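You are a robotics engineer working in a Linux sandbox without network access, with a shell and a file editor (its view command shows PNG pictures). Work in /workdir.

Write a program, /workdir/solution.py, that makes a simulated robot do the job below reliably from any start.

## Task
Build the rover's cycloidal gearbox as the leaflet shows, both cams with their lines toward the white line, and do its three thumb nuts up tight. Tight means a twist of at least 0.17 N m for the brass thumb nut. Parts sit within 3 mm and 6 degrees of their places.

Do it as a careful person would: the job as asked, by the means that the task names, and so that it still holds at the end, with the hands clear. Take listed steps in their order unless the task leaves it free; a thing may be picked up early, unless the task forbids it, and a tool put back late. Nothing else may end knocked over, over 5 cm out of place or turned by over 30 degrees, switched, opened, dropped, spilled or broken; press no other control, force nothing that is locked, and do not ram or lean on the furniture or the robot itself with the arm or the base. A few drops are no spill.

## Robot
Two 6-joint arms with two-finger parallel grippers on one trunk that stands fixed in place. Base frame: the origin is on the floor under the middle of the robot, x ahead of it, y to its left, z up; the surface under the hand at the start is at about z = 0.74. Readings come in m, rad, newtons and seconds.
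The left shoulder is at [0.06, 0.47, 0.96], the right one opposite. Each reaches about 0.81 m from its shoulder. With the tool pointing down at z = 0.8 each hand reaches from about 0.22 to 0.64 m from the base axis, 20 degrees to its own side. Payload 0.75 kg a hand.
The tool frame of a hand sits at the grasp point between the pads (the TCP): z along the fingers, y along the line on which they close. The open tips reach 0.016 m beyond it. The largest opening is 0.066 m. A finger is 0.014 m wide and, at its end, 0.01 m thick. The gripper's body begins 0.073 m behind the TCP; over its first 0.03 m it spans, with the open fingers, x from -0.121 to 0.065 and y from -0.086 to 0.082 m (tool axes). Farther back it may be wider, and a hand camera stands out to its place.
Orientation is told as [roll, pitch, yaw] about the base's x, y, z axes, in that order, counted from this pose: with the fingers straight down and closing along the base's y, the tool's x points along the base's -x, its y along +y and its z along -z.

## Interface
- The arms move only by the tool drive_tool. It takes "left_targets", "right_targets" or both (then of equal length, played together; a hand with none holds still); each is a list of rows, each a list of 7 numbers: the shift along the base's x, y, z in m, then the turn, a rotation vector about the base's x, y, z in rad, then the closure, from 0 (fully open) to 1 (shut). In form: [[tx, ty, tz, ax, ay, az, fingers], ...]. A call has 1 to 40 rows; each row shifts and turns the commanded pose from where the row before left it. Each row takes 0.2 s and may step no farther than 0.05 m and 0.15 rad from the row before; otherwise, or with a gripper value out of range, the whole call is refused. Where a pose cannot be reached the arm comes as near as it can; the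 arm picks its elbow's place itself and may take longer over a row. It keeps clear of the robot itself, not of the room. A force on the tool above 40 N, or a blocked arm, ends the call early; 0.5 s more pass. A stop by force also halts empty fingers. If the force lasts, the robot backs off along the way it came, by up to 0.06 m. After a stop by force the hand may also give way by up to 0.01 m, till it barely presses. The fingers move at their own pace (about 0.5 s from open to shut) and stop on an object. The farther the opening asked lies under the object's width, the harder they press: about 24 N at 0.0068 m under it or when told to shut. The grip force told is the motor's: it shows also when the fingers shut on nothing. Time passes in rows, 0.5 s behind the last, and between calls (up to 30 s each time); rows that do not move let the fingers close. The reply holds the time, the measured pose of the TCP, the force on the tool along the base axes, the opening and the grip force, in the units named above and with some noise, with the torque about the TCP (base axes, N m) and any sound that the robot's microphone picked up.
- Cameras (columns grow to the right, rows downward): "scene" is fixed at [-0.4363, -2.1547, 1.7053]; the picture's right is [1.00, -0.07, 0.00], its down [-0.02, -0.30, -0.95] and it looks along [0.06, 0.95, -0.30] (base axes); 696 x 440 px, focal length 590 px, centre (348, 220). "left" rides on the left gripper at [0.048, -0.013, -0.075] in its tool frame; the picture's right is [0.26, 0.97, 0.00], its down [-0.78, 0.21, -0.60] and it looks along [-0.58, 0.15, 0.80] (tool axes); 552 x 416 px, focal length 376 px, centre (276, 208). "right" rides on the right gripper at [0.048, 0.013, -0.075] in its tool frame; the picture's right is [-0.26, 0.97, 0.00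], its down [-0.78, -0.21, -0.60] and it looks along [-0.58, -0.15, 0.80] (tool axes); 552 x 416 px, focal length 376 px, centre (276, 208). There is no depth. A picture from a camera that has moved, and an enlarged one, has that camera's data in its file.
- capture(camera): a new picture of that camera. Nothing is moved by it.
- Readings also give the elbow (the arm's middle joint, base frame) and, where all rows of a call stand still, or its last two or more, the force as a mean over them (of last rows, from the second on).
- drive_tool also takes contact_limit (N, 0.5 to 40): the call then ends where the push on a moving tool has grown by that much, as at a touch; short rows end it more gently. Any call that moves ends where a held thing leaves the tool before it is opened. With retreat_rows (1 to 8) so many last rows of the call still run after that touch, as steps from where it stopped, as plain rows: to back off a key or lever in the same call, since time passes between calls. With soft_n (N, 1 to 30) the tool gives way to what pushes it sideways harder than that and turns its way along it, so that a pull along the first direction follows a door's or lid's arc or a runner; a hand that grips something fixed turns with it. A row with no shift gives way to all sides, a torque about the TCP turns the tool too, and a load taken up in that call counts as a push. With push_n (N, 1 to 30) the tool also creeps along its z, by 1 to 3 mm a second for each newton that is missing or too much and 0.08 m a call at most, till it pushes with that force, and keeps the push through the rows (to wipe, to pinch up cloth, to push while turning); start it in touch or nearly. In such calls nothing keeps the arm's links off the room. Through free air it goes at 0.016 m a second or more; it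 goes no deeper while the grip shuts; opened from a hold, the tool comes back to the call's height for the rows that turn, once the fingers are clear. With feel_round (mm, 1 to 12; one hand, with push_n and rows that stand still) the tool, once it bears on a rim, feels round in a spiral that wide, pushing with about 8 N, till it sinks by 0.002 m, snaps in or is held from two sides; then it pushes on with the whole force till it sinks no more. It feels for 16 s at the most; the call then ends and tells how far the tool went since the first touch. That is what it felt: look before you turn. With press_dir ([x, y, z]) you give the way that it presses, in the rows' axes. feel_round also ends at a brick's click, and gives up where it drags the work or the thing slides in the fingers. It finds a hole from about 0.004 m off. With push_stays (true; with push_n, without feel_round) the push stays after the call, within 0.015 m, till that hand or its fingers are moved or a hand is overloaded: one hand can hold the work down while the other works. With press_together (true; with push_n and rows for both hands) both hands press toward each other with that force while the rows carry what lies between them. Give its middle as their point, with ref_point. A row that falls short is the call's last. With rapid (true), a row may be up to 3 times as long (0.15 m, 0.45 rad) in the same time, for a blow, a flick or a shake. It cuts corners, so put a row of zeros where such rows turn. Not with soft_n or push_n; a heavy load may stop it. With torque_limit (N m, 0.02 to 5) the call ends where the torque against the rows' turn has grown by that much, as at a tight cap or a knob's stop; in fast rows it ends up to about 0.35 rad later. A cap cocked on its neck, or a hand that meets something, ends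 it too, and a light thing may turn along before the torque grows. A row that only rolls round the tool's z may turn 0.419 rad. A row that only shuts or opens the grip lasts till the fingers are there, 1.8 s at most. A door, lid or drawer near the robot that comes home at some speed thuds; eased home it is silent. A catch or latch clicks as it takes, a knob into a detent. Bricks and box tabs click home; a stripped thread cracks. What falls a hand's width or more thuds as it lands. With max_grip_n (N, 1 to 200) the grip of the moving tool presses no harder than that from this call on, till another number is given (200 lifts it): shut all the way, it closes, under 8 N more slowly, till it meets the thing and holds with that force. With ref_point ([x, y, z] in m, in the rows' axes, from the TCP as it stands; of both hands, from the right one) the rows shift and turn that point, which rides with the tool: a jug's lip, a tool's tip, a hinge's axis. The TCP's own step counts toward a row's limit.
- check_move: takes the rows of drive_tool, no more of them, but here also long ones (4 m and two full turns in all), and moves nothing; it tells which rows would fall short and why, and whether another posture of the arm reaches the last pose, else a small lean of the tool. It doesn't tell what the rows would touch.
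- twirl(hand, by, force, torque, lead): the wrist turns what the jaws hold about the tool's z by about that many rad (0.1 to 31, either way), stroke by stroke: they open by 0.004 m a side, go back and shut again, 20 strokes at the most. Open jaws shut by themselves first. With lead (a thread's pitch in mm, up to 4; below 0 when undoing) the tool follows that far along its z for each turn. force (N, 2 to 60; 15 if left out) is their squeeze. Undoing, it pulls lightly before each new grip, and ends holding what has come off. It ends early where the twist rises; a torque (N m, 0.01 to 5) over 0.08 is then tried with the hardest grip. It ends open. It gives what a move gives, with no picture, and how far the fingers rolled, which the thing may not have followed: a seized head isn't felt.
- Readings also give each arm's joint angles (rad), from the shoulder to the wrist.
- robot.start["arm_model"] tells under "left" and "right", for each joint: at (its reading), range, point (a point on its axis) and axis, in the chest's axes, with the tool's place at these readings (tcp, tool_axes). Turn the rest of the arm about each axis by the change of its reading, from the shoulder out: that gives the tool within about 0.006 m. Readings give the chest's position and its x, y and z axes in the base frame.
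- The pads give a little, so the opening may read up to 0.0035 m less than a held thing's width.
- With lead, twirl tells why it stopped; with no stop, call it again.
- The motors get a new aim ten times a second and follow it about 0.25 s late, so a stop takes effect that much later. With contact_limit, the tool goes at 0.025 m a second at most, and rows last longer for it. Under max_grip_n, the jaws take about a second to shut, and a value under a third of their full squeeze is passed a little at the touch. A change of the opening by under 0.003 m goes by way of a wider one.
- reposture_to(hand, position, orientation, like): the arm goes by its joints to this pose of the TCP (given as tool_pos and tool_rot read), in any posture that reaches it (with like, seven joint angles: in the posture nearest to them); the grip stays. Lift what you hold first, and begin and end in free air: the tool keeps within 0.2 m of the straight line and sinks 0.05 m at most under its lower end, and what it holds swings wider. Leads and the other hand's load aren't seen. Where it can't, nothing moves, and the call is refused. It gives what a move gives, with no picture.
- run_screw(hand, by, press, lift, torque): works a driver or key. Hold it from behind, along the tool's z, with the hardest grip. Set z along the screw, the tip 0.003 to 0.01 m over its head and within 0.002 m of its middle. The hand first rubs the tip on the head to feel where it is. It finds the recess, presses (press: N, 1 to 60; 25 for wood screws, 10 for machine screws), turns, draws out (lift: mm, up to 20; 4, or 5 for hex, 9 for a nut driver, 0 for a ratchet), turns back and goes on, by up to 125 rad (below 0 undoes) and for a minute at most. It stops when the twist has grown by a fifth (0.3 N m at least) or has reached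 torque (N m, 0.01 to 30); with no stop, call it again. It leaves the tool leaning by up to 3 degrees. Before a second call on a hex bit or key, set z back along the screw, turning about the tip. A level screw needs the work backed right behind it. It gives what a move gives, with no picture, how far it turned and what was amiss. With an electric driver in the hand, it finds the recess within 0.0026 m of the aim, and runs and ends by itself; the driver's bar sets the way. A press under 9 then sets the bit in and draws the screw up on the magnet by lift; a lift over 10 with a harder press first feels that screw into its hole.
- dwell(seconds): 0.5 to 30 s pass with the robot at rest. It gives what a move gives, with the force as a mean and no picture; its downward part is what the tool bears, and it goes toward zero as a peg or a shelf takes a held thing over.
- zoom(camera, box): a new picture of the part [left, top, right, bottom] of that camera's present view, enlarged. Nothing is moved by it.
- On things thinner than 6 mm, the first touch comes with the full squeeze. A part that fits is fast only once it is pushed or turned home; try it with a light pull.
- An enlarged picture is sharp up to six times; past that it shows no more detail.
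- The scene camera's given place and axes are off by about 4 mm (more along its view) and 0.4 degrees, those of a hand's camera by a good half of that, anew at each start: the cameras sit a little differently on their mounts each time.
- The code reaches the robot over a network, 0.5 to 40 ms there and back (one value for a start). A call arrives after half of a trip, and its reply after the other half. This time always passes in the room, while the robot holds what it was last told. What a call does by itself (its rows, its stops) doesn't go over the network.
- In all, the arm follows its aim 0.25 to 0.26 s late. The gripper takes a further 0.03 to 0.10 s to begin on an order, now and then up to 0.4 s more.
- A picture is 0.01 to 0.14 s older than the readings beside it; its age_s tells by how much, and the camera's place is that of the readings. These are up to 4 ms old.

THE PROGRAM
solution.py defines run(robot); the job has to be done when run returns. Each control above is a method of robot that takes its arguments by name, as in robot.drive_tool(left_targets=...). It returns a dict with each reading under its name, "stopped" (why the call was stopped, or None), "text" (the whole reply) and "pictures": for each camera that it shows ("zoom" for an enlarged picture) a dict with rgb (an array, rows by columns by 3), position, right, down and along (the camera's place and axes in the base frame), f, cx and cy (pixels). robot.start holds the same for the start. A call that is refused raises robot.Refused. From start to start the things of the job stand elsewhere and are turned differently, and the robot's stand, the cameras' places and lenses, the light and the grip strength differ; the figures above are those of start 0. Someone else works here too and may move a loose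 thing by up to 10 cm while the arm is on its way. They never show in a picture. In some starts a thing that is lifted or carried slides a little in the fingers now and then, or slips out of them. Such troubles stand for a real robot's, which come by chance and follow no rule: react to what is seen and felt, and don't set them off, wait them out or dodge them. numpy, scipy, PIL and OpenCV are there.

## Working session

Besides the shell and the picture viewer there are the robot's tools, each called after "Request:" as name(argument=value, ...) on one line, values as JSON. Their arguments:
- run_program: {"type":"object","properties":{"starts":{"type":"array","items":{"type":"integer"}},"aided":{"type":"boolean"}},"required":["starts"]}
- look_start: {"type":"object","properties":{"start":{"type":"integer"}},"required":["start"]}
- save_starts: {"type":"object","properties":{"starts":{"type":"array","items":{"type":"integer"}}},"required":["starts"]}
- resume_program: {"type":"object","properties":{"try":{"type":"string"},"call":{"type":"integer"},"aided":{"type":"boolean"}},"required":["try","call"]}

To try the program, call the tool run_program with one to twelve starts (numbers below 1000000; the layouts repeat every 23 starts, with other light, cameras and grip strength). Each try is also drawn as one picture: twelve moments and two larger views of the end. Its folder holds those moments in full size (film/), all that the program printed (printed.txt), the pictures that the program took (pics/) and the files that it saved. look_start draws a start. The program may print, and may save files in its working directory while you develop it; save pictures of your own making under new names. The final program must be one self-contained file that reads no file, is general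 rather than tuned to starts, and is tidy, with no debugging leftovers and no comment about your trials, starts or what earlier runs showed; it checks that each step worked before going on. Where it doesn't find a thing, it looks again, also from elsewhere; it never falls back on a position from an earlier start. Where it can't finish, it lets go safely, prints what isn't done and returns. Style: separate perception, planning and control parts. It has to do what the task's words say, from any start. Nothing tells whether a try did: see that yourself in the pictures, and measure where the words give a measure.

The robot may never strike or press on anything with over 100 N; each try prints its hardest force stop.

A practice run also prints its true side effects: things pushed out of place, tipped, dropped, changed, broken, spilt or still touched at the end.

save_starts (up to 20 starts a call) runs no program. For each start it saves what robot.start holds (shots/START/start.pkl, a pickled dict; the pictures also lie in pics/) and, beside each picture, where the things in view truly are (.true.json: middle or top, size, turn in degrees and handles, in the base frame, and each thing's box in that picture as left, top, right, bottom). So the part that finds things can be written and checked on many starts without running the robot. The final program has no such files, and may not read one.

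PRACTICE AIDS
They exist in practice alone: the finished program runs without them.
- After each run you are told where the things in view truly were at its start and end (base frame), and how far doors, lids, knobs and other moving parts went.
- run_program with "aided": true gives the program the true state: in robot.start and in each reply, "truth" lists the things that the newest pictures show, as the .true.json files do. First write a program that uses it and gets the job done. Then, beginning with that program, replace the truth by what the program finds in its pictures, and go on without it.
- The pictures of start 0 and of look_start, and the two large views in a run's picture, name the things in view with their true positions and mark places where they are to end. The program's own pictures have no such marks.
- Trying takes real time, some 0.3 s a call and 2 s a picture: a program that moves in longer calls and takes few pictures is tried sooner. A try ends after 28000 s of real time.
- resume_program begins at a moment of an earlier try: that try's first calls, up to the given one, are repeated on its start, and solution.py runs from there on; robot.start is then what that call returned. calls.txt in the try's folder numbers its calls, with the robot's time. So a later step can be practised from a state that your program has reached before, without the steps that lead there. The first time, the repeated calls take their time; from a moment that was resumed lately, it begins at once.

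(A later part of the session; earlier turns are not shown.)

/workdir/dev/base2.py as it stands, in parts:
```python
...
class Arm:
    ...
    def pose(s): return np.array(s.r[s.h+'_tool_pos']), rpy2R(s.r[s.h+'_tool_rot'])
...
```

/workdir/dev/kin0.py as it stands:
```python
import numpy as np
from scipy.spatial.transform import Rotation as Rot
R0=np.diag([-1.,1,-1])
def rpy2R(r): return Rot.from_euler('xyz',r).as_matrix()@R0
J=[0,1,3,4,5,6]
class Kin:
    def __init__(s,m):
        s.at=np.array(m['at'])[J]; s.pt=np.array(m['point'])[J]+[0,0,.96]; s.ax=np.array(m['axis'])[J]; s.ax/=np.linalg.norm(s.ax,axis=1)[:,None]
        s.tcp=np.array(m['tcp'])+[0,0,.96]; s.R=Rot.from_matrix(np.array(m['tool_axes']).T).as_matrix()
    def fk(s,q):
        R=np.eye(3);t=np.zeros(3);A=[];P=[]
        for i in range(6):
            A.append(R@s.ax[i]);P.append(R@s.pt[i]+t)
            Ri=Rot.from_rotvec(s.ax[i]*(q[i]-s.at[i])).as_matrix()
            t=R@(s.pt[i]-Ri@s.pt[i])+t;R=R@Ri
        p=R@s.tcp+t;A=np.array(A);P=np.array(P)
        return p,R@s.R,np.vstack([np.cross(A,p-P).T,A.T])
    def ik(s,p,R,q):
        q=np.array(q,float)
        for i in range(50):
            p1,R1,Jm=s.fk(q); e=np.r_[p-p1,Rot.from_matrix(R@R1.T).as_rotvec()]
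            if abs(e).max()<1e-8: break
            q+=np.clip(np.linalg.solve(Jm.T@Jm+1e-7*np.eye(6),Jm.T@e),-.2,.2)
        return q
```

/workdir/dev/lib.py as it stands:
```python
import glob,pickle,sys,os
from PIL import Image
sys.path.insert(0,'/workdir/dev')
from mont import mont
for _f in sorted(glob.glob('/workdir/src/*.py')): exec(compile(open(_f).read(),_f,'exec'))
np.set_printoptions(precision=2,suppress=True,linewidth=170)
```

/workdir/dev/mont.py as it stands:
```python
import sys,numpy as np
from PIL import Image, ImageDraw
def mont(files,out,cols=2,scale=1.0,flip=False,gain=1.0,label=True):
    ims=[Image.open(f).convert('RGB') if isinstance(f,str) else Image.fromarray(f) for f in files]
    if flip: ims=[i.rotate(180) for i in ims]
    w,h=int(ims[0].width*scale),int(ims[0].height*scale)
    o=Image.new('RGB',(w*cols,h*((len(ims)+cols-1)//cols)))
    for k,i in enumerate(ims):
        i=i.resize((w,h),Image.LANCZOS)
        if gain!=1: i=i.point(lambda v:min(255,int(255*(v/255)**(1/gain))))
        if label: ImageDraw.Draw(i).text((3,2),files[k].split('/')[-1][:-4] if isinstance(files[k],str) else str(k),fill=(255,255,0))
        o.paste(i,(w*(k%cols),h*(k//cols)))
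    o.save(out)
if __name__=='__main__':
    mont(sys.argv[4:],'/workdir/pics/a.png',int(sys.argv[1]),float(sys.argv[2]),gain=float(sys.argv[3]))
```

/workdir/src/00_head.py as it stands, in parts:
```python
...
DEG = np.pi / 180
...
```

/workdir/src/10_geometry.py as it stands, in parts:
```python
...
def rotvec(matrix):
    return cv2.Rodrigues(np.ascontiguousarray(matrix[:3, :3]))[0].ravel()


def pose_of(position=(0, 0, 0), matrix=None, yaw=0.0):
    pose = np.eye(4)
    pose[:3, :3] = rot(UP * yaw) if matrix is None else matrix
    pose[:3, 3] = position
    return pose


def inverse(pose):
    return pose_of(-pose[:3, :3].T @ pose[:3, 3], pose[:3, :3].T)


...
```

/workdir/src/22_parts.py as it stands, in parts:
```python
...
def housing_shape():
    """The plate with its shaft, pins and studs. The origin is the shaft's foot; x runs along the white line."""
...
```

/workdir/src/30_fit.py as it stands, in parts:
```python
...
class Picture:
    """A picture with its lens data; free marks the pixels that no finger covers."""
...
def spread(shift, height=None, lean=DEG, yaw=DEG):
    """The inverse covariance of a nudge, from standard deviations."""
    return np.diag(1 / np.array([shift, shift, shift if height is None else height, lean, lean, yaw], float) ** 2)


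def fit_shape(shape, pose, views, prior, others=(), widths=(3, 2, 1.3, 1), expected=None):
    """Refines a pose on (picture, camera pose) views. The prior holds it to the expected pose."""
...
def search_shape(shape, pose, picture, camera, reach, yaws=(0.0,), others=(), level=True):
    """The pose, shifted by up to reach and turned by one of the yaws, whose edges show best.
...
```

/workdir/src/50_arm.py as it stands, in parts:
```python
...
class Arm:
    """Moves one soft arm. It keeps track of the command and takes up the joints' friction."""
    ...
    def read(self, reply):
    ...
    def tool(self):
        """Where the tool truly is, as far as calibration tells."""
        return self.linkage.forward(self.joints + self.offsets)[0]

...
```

View /workdir/pics/a.png

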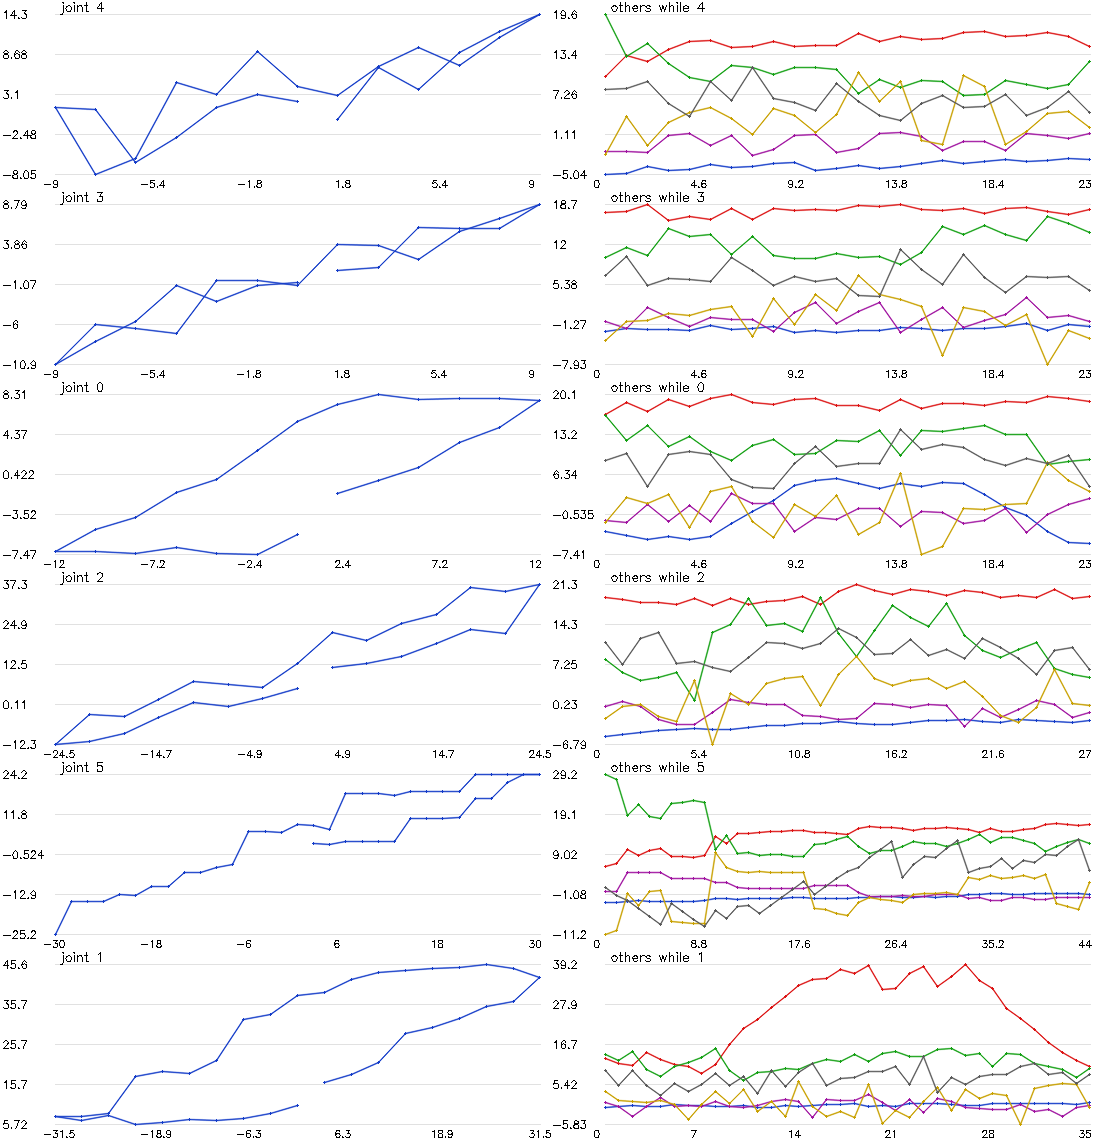

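```bash
cd /workdir && cat > dev/an10.py <<'EOF'
exec(open('/workdir/dev/lib.py').read())
out,q0=pickle.load(open(f'runs/010_start4/log.pkl','rb'))
for o in out[-14:]: print(o[0],o[3]['right_tool_pos'],o[3]['right_tool_rot'],o[3]['right_joint angles'],o[3]['right_elbow'])
out,q0=pickle.load(open(f'runs/010_start1/log.pkl','rb'))
for o in out[:46]: print(o[0],o[3]['right_tool_pos'],o[3]['right_tool_rot'],o[3]['right_joint angles'],o[3]['right_elbow'])
print(out[0][3])
EOF
python dev/an10.py
```

```text
12 [0.4389, -0.0203, 0.8835] [-0.002, -0.187, 0.866] [0.871, 0.789, 0.0, 0.946, -0.003, 1.22, 0.005] [0.2232, -0.2748, 1.1277]
12 [0.4402, -0.018, 0.8844] [0.0, -0.196, 0.864] [0.873, 0.794, 0.0, 0.935, -0.002, 1.216, 0.009] [0.2221, -0.2747, 1.1295]
12 [0.4385, -0.019, 0.8838] [0.0, -0.188, 0.866] [0.873, 0.792, 0.0, 0.941, -0.002, 1.222, 0.007] [0.2263, -0.2729, 1.1281]
12 [0.4396, -0.0189, 0.8832] [-0.002, -0.196, 0.866] [0.873, 0.791, 0.0, 0.946, -0.003, 1.211, 0.007] [0.2222, -0.2731, 1.1301]
d [0.4388, -0.0191, 0.8833] [0.0, -0.19, 0.867] [0.873, 0.791, 0.0, 0.946, -0.002, 1.215, 0.003] [0.2222, -0.2731, 1.1301]
d [0.4388, -0.0191, 0.8834] [0.0, -0.19, 0.867] [0.873, 0.791, 0.0, 0.946, -0.002, 1.215, 0.003] [0.2222, -0.2731, 1.1301]
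d [0.4388, -0.0192, 0.8835] [0.0, -0.192, 0.867] [0.873, 0.791, 0.0, 0.946, -0.002, 1.215, 0.003] [0.2222, -0.2731, 1.1301]
d [0.4389, -0.0192, 0.8837] [0.0, -0.192, 0.867] [0.873, 0.791, 0.0, 0.946, -0.002, 1.215, 0.003] [0.2222, -0.2731, 1.1301]
d [0.4389, -0.0192, 0.8838] [0.0, -0.192, 0.867] [0.873, 0.791, 0.0, 0.946, -0.002, 1.215, 0.003] [0.2222, -0.2731, 1.1301]
d [0.439, -0.0192, 0.8837] [0.0, -0.192, 0.867] [0.873, 0.789, 0.0, 0.946, -0.002, 1.215, 0.003] [0.2222, -0.2731, 1.1301]
d [0.439, -0.0192, 0.8838] [0.0, -0.192, 0.867] [0.873, 0.789, 0.0, 0.946, -0.002, 1.215, 0.003] [0.2222, -0.2731, 1.1301]
d [0.439, -0.0192, 0.8839] [0.0, -0.192, 0.867] [0.873, 0.789, 0.0, 0.946, -0.002, 1.215, 0.003] [0.2222, -0.2731, 1.1301]
d [0.4391, -0.0192, 0.884] [0.0, -0.192, 0.867] [0.873, 0.789, 0.0, 0.946, -0.002, 1.215, 0.003] [0.2222, -0.2731, 1.1301]
d [0.4391, -0.0192, 0.8841] [0.0, -0.192, 0.867] [0.873, 0.789, 0.0, 0.946, -0.002, 1.215, 0.003] [0.2222, -0.2731, 1.1301]
5 [0.4404, -0.0227, 0.8896] [0.0, -0.201, 0.864] [0.866, 0.77, 0.0, 0.963, 0.0, 1.21, 0.002] [0.2227, -0.2777, 1.1331]
5 [0.4405, -0.0226, 0.8897] [0.0, -0.201, 0.864] [0.866, 0.77, 0.0, 0.963, 0.0, 1.21, 0.002] [0.2227, -0.2777, 1.1331]
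5 [0.4397, -0.0218, 0.8903] [0.005, -0.197, 0.862] [0.866, 0.771, 0.0, 0.958, 0.003, 1.215, 0.002] [0.2227, -0.2777, 1.1331]
5 [0.4397, -0.0217, 0.8904] [0.005, -0.199, 0.862] [0.867, 0.771, 0.0, 0.958, 0.003, 1.215, 0.002] [0.2227, -0.2777, 1.1331]
5 [0.4397, -0.0218, 0.8904] [0.005, -0.197, 0.862] [0.867, 0.771, 0.0, 0.958, 0.005, 1.215, 0.002] [0.2248, -0.2797, 1.1318]
5 [0.4397, -0.0217, 0.8904] [0.005, -0.197, 0.862] [0.867, 0.771, 0.0, 0.956, 0.005, 1.215, 0.002] [0.2248, -0.2797, 1.1318]
5 [0.4405, -0.0214, 0.8906] [0.005, -0.203, 0.855] [0.867, 0.771, 0.0, 0.956, 0.003, 1.211, 0.009] [0.2248, -0.2797, 1.1318]
5 [0.4405, -0.0214, 0.8905] [0.005, -0.203, 0.855] [0.867, 0.773, 0.0, 0.956, 0.003, 1.211, 0.009] [0.2248, -0.2797, 1.1318]
5 [0.4404, -0.0214, 0.8905] [0.005, -0.203, 0.855] [0.867, 0.773, 0.0, 0.956, 0.003, 1.211, 0.009] [0.2248, -0.2797, 1.1318]
5 [0.4404, -0.0213, 0.8904] [0.005, -0.203, 0.855] [0.867, 0.773, 0.0, 0.956, 0.003, 1.211, 0.009] [0.2248, -0.2797, 1.1318]
5 [0.4396, -0.0219, 0.8908] [0.005, -0.192, 0.85] [0.867, 0.777, 0.0, 0.948, 0.003, 1.225, 0.014] [0.2254, -0.2757, 1.13]
5 [0.4396, -0.0219, 0.8908] [0.005, -0.194, 0.85] [0.867, 0.777, 0.0, 0.948, 0.003, 1.225, 0.016] [0.2254, -0.2757, 1.13]
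5 [0.4406, -0.0213, 0.8909] [0.005, -0.197, 0.845] [0.867, 0.777, 0.0, 0.948, 0.002, 1.222, 0.021] [0.2258, -0.2769, 1.1308]
5 [0.4406, -0.0213, 0.8908] [0.005, -0.197, 0.843] [0.867, 0.777, 0.0, 0.948, 0.002, 1.222, 0.021] [0.2258, -0.2769, 1.1308]
5 [0.4406, -0.0212, 0.8908] [0.005, -0.197, 0.843] [0.867, 0.777, 0.0, 0.948, 0.002, 1.222, 0.021] [0.2258, -0.2769, 1.1308]
5 [0.4406, -0.0212, 0.8907] [0.005, -0.197, 0.843] [0.867, 0.777, 0.0, 0.948, 0.002, 1.222, 0.021] [0.2258, -0.2769, 1.1308]
5 [0.4406, -0.0212, 0.8907] [0.005, -0.197, 0.843] [0.867, 0.777, 0.0, 0.948, 0.002, 1.222, 0.021] [0.2258, -0.2769, 1.1308]
5 [0.4406, -0.0211, 0.8906] [0.005, -0.197, 0.843] [0.867, 0.777, 0.0, 0.948, 0.002, 1.222, 0.023] [0.2258, -0.2769, 1.1308]
5 [0.4406, -0.0211, 0.8906] [0.005, -0.197, 0.843] [0.867, 0.777, 0.0, 0.948, 0.002, 1.222, 0.023] [0.2258, -0.2769, 1.1308]
5 [0.4413, -0.0202, 0.8904] [0.005, -0.204, 0.848] [0.867, 0.777, 0.0, 0.948, 0.002, 1.215, 0.017] [0.2258, -0.2769, 1.1308]
5 [0.4413, -0.0202, 0.8903] [0.005, -0.204, 0.848] [0.867, 0.777, 0.0, 0.948, 0.002, 1.213, 0.017] [0.2258, -0.2769, 1.1308]
5 [0.4412, -0.0202, 0.8901] [0.005, -0.204, 0.848] [0.867, 0.777, 0.0, 0.948, 0.002, 1.213, 0.017] [0.2258, -0.2769, 1.1308]
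5 [0.4412, -0.0203, 0.89] [0.005, -0.204, 0.848] [0.867, 0.777, 0.0, 0.948, 0.002, 1.213, 0.017] [0.2258, -0.2769, 1.1308]
5 [0.4413, -0.0205, 0.8899] [0.003, -0.202, 0.85] [0.867, 0.777, 0.0, 0.948, 0.0, 1.213, 0.017] [0.2258, -0.2769, 1.1308]
5 [0.4415, -0.0205, 0.8902] [0.002, -0.202, 0.85] [0.867, 0.777, 0.0, 0.948, -0.002, 1.213, 0.017] [0.2258, -0.2769, 1.1308]
5 [0.4414, -0.0205, 0.8901] [0.002, -0.202, 0.85] [0.867, 0.777, 0.0, 0.948, -0.002, 1.213, 0.017] [0.2258, -0.2769, 1.1308]
5 [0.4414, -0.0205, 0.89] [0.002, -0.202, 0.85] [0.867, 0.778, 0.0, 0.949, -0.002, 1.213, 0.017] [0.2258, -0.2769, 1.1308]
5 [0.4414, -0.0206, 0.8899] [0.0, -0.202, 0.861] [0.867, 0.778, 0.0, 0.949, -0.002, 1.213, 0.007] [0.2258, -0.2769, 1.1308]
5 [0.4409, -0.0211, 0.8896] [0.0, -0.199, 0.86] [0.867, 0.778, 0.0, 0.949, -0.002, 1.216, 0.007] [0.2258, -0.2769, 1.1308]
5 [0.4409, -0.021, 0.8896] [0.0, -0.199, 0.86] [0.867, 0.778, 0.0, 0.949, -0.002, 1.216, 0.007] [0.2258, -0.2769, 1.1308]
5 [0.4409, -0.021, 0.8896] [0.0, -0.199, 0.862] [0.867, 0.778, 0.0, 0.949, -0.002, 1.216, 0.007] [0.224, -0.2757, 1.1321]
5 [0.4409, -0.0209, 0.8896] [0.0, -0.199, 0.862] [0.867, 0.778, 0.0, 0.948, -0.002, 1.216, 0.007] [0.2246, -0.2757, 1.1311]
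5 [0.4408, -0.0209, 0.8895] [0.0, -0.199, 0.862] [0.867, 0.778, 0.0, 0.948, -0.002, 1.216, 0.007] [0.2214, -0.2767, 1.1324]
5 [0.4401, -0.0217, 0.8892] [-0.003, -0.194, 0.873] [0.867, 0.778, 0.0, 0.949, -0.002, 1.222, -0.003] [0.2214, -0.2767, 1.1324]
5 [0.44, -0.0218, 0.8892] [-0.003, -0.194, 0.874] [0.867, 0.778, 0.0, 0.948, -0.002, 1.223, -0.007] [0.2214, -0.2767, 1.1324]
5 [0.4401, -0.0216, 0.8892] [-0.004, -0.194, 0.876] [0.867, 0.778, 0.0, 0.948, -0.002, 1.222, -0.007] [0.2223, -0.2779, 1.1322]
5 [0.44, -0.0217, 0.8892] [-0.004, -0.194, 0.876] [0.867, 0.778, 0.0, 0.948, -0.002, 1.223, -0.007] [0.2233, -0.2775, 1.1333]
5 [0.44, -0.0217, 0.8893] [-0.004, -0.194, 0.88] [0.869, 0.778, 0.0, 0.948, -0.002, 1.223, -0.01] [0.2222, -0.2763, 1.1328]
5 [0.44, -0.0216, 0.8893] [-0.004, -0.194, 0.88] [0.869, 0.778, 0.0, 0.948, -0.002, 1.223, -0.01] [0.2222, -0.2763, 1.1328]
5 [0.4402, -0.0214, 0.8894] [-0.005, -0.195, 0.883] [0.869, 0.778, 0.0, 0.948, -0.002, 1.222, -0.014] [0.2222, -0.2763, 1.1328]
5 [0.4403, -0.0212, 0.8894] [-0.005, -0.195, 0.883] [0.869, 0.778, 0.0, 0.946, -0.002, 1.222, -0.014] [0.2222, -0.2763, 1.1328]
5 [0.441, -0.0203, 0.8892] [-0.005, -0.201, 0.885] [0.869, 0.778, 0.0, 0.948, -0.002, 1.215, -0.016] [0.2222, -0.2763, 1.1328]
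5 [0.4409, -0.0203, 0.889] [-0.005, -0.201, 0.885] [0.869, 0.778, 0.0, 0.949, -0.002, 1.213, -0.016] [0.2222, -0.2763, 1.1328]
5 [0.4409, -0.0204, 0.8889] [-0.005, -0.201, 0.885] [0.869, 0.778, 0.0, 0.949, -0.002, 1.213, -0.016] [0.2222, -0.2763, 1.1328]
5 [0.4403, -0.0213, 0.8888] [-0.007, -0.195, 0.895] [0.869, 0.778, 0.0, 0.949, -0.002, 1.218, -0.026] [0.2223, -0.2771, 1.1316]
1 [0.4395, -0.0216, 0.8883] [0.002, -0.192, 0.859] [0.869, 0.778, 0.0, 0.949, 0.0, 1.222, 0.009] [0.2222, -0.2753, 1.1317]
{'time_s': 4.7, 'right_tool_pos': [0.4404, -0.0227, 0.8896], 'right_tool_rot': [0.0, -0.201, 0.864], 'right_force': [-10.4, -12.3, -0.5], 'right_wrist_torque': [0.02, -0.06, -0.07], 'right_gripper_width': 0.0659, 'right_finger_force': 0.0, 'right_joint angles': [0.866, 0.77, 0.0, 0.963, 0.0, 1.21, 0.002], 'right_elbow': [0.2227, -0.2777, 1.1331], "right joints allow a turn about the tool's z of": [2.967, -2.967]}
```

```bash
cd /workdir && ls runs/008_start0/pics | head -20 && ls runs/008_start0/pics | wc -l && sed -n 1,40p dev/dims.py && cat dev/dims2.py
```

```text
000_left.json
000_left.png
000_right.json
000_right.png
000_scene.json
000_scene.png
004_left.json
004_left.png
007_left.json
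007_left.png
009_left.json
009_left.png
011_left.json
011_left.png
014_left.json
014_left.png
016_left.json
016_left.png
018_left.json
018_left.png
104
from lib import *
def housing(p):
    s=Shape(75,.3);s.solid(s.r<p['R']-.3,-p['T'],0)
    s.circle(p['R'],-p['c']);s.circle(p['R']-p['c'],0);s.circle(p['R'],-p['T'])
    s.polygon(np.array([[p['l0'],-p['lw']],[p['l1'],-p['lw']],[p['l1'],p['lw']],[p['l0'],p['lw']]]),.05)
    for at in polar(p['pinR'],np.arange(7)*TURN/7):
        s.solid(np.hypot(s.x-at[0],s.y-at[1])<p['pr']-.3,0,p['ph']-p['pc'])
        s.barrel(p['pr'],0,p['ph']-p['pc'],at);s.circle(p['pr'],0,at);s.circle(p['pr'],p['ph']-p['pc'],at);s.circle(p['pt'],p['ph'],at)
    for at in polar(p['stR'],p['sta']+np.arange(3)*TURN/3):
        d=np.hypot(s.x-at[0],s.y-at[1]);s.solid(d<p['sr']-.3,0,p['sh']-.5);s.solid(d<p['tr']-.3,0,p['th']-1)
        s.barrel(p['sr'],0,p['sh']-.5,at);s.circle(p['sr'],0,at);s.circle(p['sr'],p['sh']-.5,at);s.barrel(p['tr'],p['sh'],p['th']-1,at);s.circle(p['tt'],p['th'],at)
    o=ring(p['dr'],step=.5);o[:,0]=np.minimum(o[:,0],p['df']);s.solid(s.within(o),0,p['dh']-.8);s.curve(o,0);s.curve(o,p['dh']-p['dc']);s.barrel(p['dr'],0,p['dh']-1)
    return s
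def cam(p):
    s=Shape(9,.1);o=ring(p['hr'],step=.4);o[:,0]=np.minimum(o[:,0],p['hf']);o=o+[p['hx'],0]
    s.solid((s.r<p['R']-.1)&~ndimage.binary_dilation(s.within(o),iterations=3),0,8)
    s.circle(p['R'],8,step=.4);s.circle(p['Rb'],p['zb'],step=.4);s.barrel(p['R'],1,8);s.curve(o,8)
    s.polygon(np.array([[p['l0'],-p['lw']],[p['l1'],-p['lw']],[p['l1'],p['lw']],[p['l0'],p['lw']]]),8.1,step=.3)
    return s
def bearing(p):
    s=Shape(13,.1);s.solid((s.r<p['R']-.1)&(s.r>p['ri']+.1),p['zc'],8-p['zc'])
    for r,z in((p['R'],8-p['zc']),(p['R'],p['zb']),(p['s0'],8),(p['s1'],8),(p['ri'],8-p['zi']),(p['ri'],p['zi'])): s.circle(r,z,step=.4)
    s.barrel(p['R'],1,7);return s
def roller(p):
    s=Shape(9,.1);s.solid((s.r<p['R']-.1)&(s.r>p['ri']+.1),p['zb'],22-p['zc'])
    for r,z in((p['R'],22-p['zc']),(p['R'],p['zb']),(p['s0'],22),(p['s1'],22),(p['ri'],22-p['zi'])): s.circle(r,z,step=.4)
    s.barrel(p['R'],2,20);return s
def nut(p):
    s=Shape(13,.1);s.solid((s.r<p['R']-.4)&(s.r>p['ri']+.1),p['zb'],15)
    for r,z in((p['R'],p['zb']),(p['s0'],16),(p['ri'],16)): s.circle(r,z,step=.4)
    s.barrel(p['R'],8,15);return s
def disc(p,phase):
    t=np.linspace(0,TURN,300,endpoint=False);c=p['pinR']*np.exp(1j*t)-p['e']*np.exp(7j*t);d=p['pinR']*np.exp(1j*t)-7*p['e']*np.exp(7j*t);c=(c-p['rr']*d/abs(d))*np.exp(1j*phase);o=np.c_[c.real,c.imag]
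    s=Shape(33,.15);m=s.within(o)&(s.r>p['b']+.15)
    s.curve(o,8);s.curve(o,p['zb']);s.circle(p['b'],8);s.circle(p['b'],p['zi'])
    for at in polar(p['hR'],np.arange(6)*TURN/6): m&=np.hypot(s.x-at[0],s.y-at[1])>p['hr']+.15;s.circle(p['hr'],8,at);s.circle(p['hr'],p['zh'],at)
    s.solid(m,max(p['zb'],p['zi'],p['zh']),8);return s
def cover(p):
    s=Shape(70,.25);m=(s.r<p['R']-.2)&(s.r>p['r1']+.2)|(s.r<p['r2']-.2)&(s.r>p['b']+.2)
    for k in range(3):
from dims import *
from kin0 import rpy2R
out,am=pickle.load(open('/workdir/runs/007_start4/log.pkl','rb'));D={o[0]:o for o in out}
def P(n): return Picture({**D[n][4],'rgb':np.array(Image.open(f'/workdir/runs/007_start4/{n}.png'))})
def V(*ns): return [(P(n),pose_of(D[n][5]['position']*1000,np.c_[D[n][5]['right'],D[n][5]['down'],D[n][5]['along']])) for n in ns]
ims=[]
ims+=measure(cover,dict(R=47,r1=34,r2=23.5,b=14.3,w=8.5,E=60,hr=3.3,zh=0,zi=0),pose_of((488,-375,740),yaw=114*DEG),V('cover0_z','cover1_z'),20,np.arange(-4,5)*2*DEG,name='cover')[1:]
def sil(p,w,eye):
    """silhouette segments of both fingers"""
    S=[]
    for sg in(-1,1):
        c=lambda d,i,j:np.array([i*(p[0]+(p[1] if i>0 else p[6])*d),sg*(w/2+p[4]+(p[2]+p[3]*d if j else p[5]*d)),16-d])
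        v=np.array([c(d,i,j) for d in(0,22) for i in(-1,1) for j in(0,1)])
        r=v-eye;u=(r[:,:2]/r[:,2:]).astype(np.float32);h=cv2.convexHull(u,returnPoints=False).ravel()
        for a,b in zip(h,np.roll(h,-1)):
            if a<4 or b<4: S.append((sg,a,b))
    return S
def pts(p,w,S):
    o=[];t=[]
    for sg,a,b in S:
        c=lambda d,i,j:np.array([i*(p[0]+(p[1] if i>0 else p[6])*d),sg*(w/2+p[4]+(p[2]+p[3]*d if j else p[5]*d)),16-d])
        v=np.array([c(d,i,j) for d in(0,22) for i in(-1,1) for j in(0,1)]);n=25 if max(a,b)>3 else (12 if abs(a-b)==2 else 3)
        k=np.linspace(.12,.88,n)[:,None];o.append(v[a]*(1-k)+v[b]*k);t.append(np.tile(v[b]-v[a],(n,1)))
    return np.vstack(o),np.vstack(t)
def cam0(n):
    pic=D[n][4];p,R=D[n][3];return pose_of(R.T@(pic['position']-p)*1000,R.T@np.c_[pic['right'],pic['down'],pic['along']])
x=np.r_[4.5,.35,1.,.35,0,0,.35,np.zeros(12)];x[7:10]=[-1.4,.9,-2.6];x[13:16]=[-2,.9,-2.7]
names=[f'grip_{h}{i}' for h in('left','right') for i in(0,1,2)];pics={n:P(n) for n in names}
def cam(n,x): return nudged(cam0(n[:-1]+'0'),x[7:13] if 'left' in n else x[13:19])
for width in(12,12,8,6,4,3,2,1.5):
    M=[]
    for n in names:
        w=D[n][6]*1000;c=cam(n,x);S=sil(x,w,c[:3,3]);X,T=pts(x,w,S);pic=pics[n];u=pic.project(apply(inverse(c),X));d=pic.project(apply(inverse(c),X+.01*T))-u;nn=d[:,::-1]*[1,-1]/length(d)[:,None]
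        off=np.arange(-2*width,2*width,.25);g=np.log(pic.colours(u[:,None]+off[:,None]*nn[:,None]).mean(2)+60);sl=abs(g[:,4:]-g[:,:-4]);b=sl.argmax(1)
        M.append((n,w,S,u+off[b+2][:,None]*nn,nn,sl.max(1)>.1))
    def res(x):
        return np.r_[np.concatenate([(((pics[n].project(apply(inverse(cam(n,x)),pts(x,w,S)[0]))-f)*nn).sum(1))*ok for n,w,S,f,nn,ok in M]),x[7:]/np.array(([3]*3+[.004]*3)*2),(x[1]-x[6])/.0003,x[5]/float(sys.argv[1])]
    r=least_squares(res,x,loss='cauchy',f_scale=width/3,x_scale='jac');x=r.x
print(x[:7],x[7:]*np.array(([1]*3+[1000]*3)*2),np.median(abs(r.fun)))
for n,w,S,f,nn,ok in []:
    im=cv2.resize((255*(pics[n].rgb/255.)**.6).astype(np.uint8),None,fx=1,fy=1)
    for u in pics[n].project(apply(inverse(cam(n,x)),pts(x,w,S)[0])): cv2.circle(im,tuple(np.round(u*16).astype(int)),10,(255,0,255),-1,cv2.LINE_AA,4)
    ims.append(im)
mont(ims,'/workdir/pics/a.png',2,label=False)
```

```bash
cd /workdir && cat > dev/an11.py <<'EOF'
exec(open('/workdir/dev/lib.py').read())
from dims import draw
import time
class R: pass
def load(s):
    out,fine,start,logs=pickle.load(open(f'/workdir/runs/008_start{s}/log.pkl','rb'))
    r=R();r.start=start;arms={h:Arm(r,h) for h in('left','right')}
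    files=[f for f in sorted(glob.glob(f'/workdir/runs/008_start{s}/pics/*.png')) if not f.split('/')[-1].startswith('000') and 'zoom' not in f]
    shots=[o for o in out if o[0]!='L']
    return arms,[(o[0],o[1],o[2],o[4],Picture({**o[5],'rgb':np.array(Image.open(f).convert('RGB'))})) for o,f in zip(shots,files)]
if __name__=='__main__':
  H=housing_shape();ims=[];res={}
  for s in(0,1,4):
    arms,shots=load(s);res[s]=[]
    for tag,side,q,w,pic in shots:
        if tag not in('far','near'): continue
        a=arms[side];a.joints=q;cam=a.tool()@pose_of((47.8,-12.6 if side=='left' else 12.6,-75),a.mount[:3,:3]);t=time.time()
        best=None
        P,sc=search_shape(H,pose_of((455,-25,800),yaw=-90*DEG),pic,cam,70,np.arange(-7,8)*3*DEG)
        f=fit_shape(H,P,[(pic,cam)],spread(50,50,5*DEG,5*DEG),widths=(8,6,4,3,2,1.3,1,1))
        res[s].append((tag,side,q,inverse(f.pose)@cam,f.score,f.information,f.pose))
        print(s,tag,side,'%.2f %.2f %d'%(sc,f.score,f.count),f.pose[:3,3],rotvec(f.pose@pose_of(yaw=90*DEG))/DEG,'%.1f'%(time.time()-t)) if len(res[s])%3==0 else 0
  pickle.dump(res,open('/workdir/dev/h008.pkl','wb'))
EOF
python dev/an11.py
```

```text
0 far left 0.34 0.80 894 [450.99 -53.47 798.84] [-1.85  0.06  1.67] 1.4
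0 far left 0.34 0.61 924 [446.6  -50.65 796.65] [-0.71  1.06  3.04] 1.4
0 far left 0.30 0.62 913 [445.15 -50.95 793.73] [-0.33 -5.34  1.62] 1.4
0 far left 0.33 0.83 864 [450.84 -51.73 799.39] [-2.06  0.41  1.63] 1.3
0 near left 0.25 0.76 1204 [450.18 -53.44 798.83] [-1.93  0.32  1.59] 1.5
0 near left 0.25 0.78 1116 [449.84 -53.67 798.61] [-1.84  0.42  1.54] 1.5
0 far right 0.28 0.36 884 [441.94 -63.3  796.54] [-3.62 -5.04  2.  ] 1.5
0 far right 0.26 0.53 958 [451.06 -66.91 799.52] [-0.11 -1.16  0.15] 1.2
0 far right 0.27 0.76 976 [451.65 -59.18 794.74] [-1.94 -0.13 -1.52] 1.6
0 far right 0.30 0.40 952 [451.1  -58.99 794.52] [-2.32 -3.85  5.15] 1.5
0 near right 0.15 0.16 683 [451.39 -47.21 797.23] [ 0.81  3.47 -0.  ] 1.3
0 near right 0.14 0.24 654 [447.58 -50.19 804.21] [-4.04  5.53 -2.41] 1.3
0 near right 0.14 0.18 684 [444.63 -50.65 810.61] [-2.67  7.51  0.15] 1.4
1 far left 0.25 0.39 893 [504.49  -0.48 804.58] [  4.5   -4.   -11.49] 1.3
1 far left 0.26 0.61 847 [505.71 -17.82 813.37] [ 2.07  1.03 -4.29] 1.3
1 far left 0.23 0.36 743 [530.17  -7.82 809.49] [ 0.78  0.79 -4.49] 1.3
1 far left 0.26 0.69 833 [496.64 -15.16 803.39] [ 3.27 -4.06 -5.2 ] 1.2
1 near left 0.22 0.41 1191 [502.66  -4.63 802.31] [-0.59 -2.97 -9.58] 1.5
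1 near left 0.23 0.40 1268 [500.92  -5.33 804.1 ] [ 0.42 -1.02 -7.63] 1.5
1 far right 0.25 0.55 710 [498.23   5.69 797.53] [-2.09 -0.11 -3.75] 1.6
1 far right 0.28 0.87 875 [491.15   7.88 799.14] [1.65 1.65 1.09] 1.3
1 far right 0.22 0.90 889 [494.84   4.42 795.24] [1.32 1.52 0.62] 1.6
1 far right 0.22 0.90 886 [495.14   3.27 793.27] [0.98 1.61 0.42] 1.5
1 near right 0.18 0.85 1240 [496.06   2.87 796.72] [1.21 1.41 0.8 ] 1.3
1 near right 0.17 0.83 1281 [496.06   2.93 796.97] [1.24 1.42 0.84] 1.4
1 near right 0.17 0.48 1332 [495.13   0.89 798.92] [ 1.63  2.86 -1.09] 1.4
4 far left 0.31 0.83 926 [451.79 -10.13 801.7 ] [-1.2  -2.02 -0.34] 1.3
4 far left 0.31 0.83 950 [449.37 -11.81 803.19] [-1.47 -1.75 -0.62] 1.4
4 far left 0.36 0.89 896 [449.53 -11.57 802.47] [-1.55 -1.68 -0.61] 1.2
4 far left 0.29 0.84 896 [445.96 -13.12 804.35] [-1.67 -1.47 -1.09] 1.1
4 near left 0.26 0.88 1050 [450.59  -9.14 800.57] [-1.4  -1.93 -0.32] 1.5
4 near left 0.23 0.89 1011 [450.66  -8.85 800.57] [-1.16 -1.82 -0.28] 1.5
4 far right 0.34 0.92 832 [456.43  -0.09 802.27] [ 1.06 -0.49 -3.36] 1.6
4 far right 0.32 0.87 918 [463.31  -1.02 798.58] [-0.64 -1.94 -4.15] 1.3
4 far right 0.35 0.81 942 [453.17   1.27 801.16] [ 0.77 -0.79 -3.91] 1.6
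4 far right 0.38 0.54 924 [451.68   2.93 802.24] [-0.27 -0.5  -6.27] 1.5
4 near right 0.25 0.86 1096 [449.7    4.89 799.37] [ 0.95 -0.89 -3.79] 1.3
4 near right 0.23 0.86 1145 [450.59   5.17 799.56] [ 0.94 -1.   -3.85] 1.4
4 near right 0.23 0.42 1205 [449.73   1.24 801.66] [ 1.95  3.04 -5.28] 1.4
```

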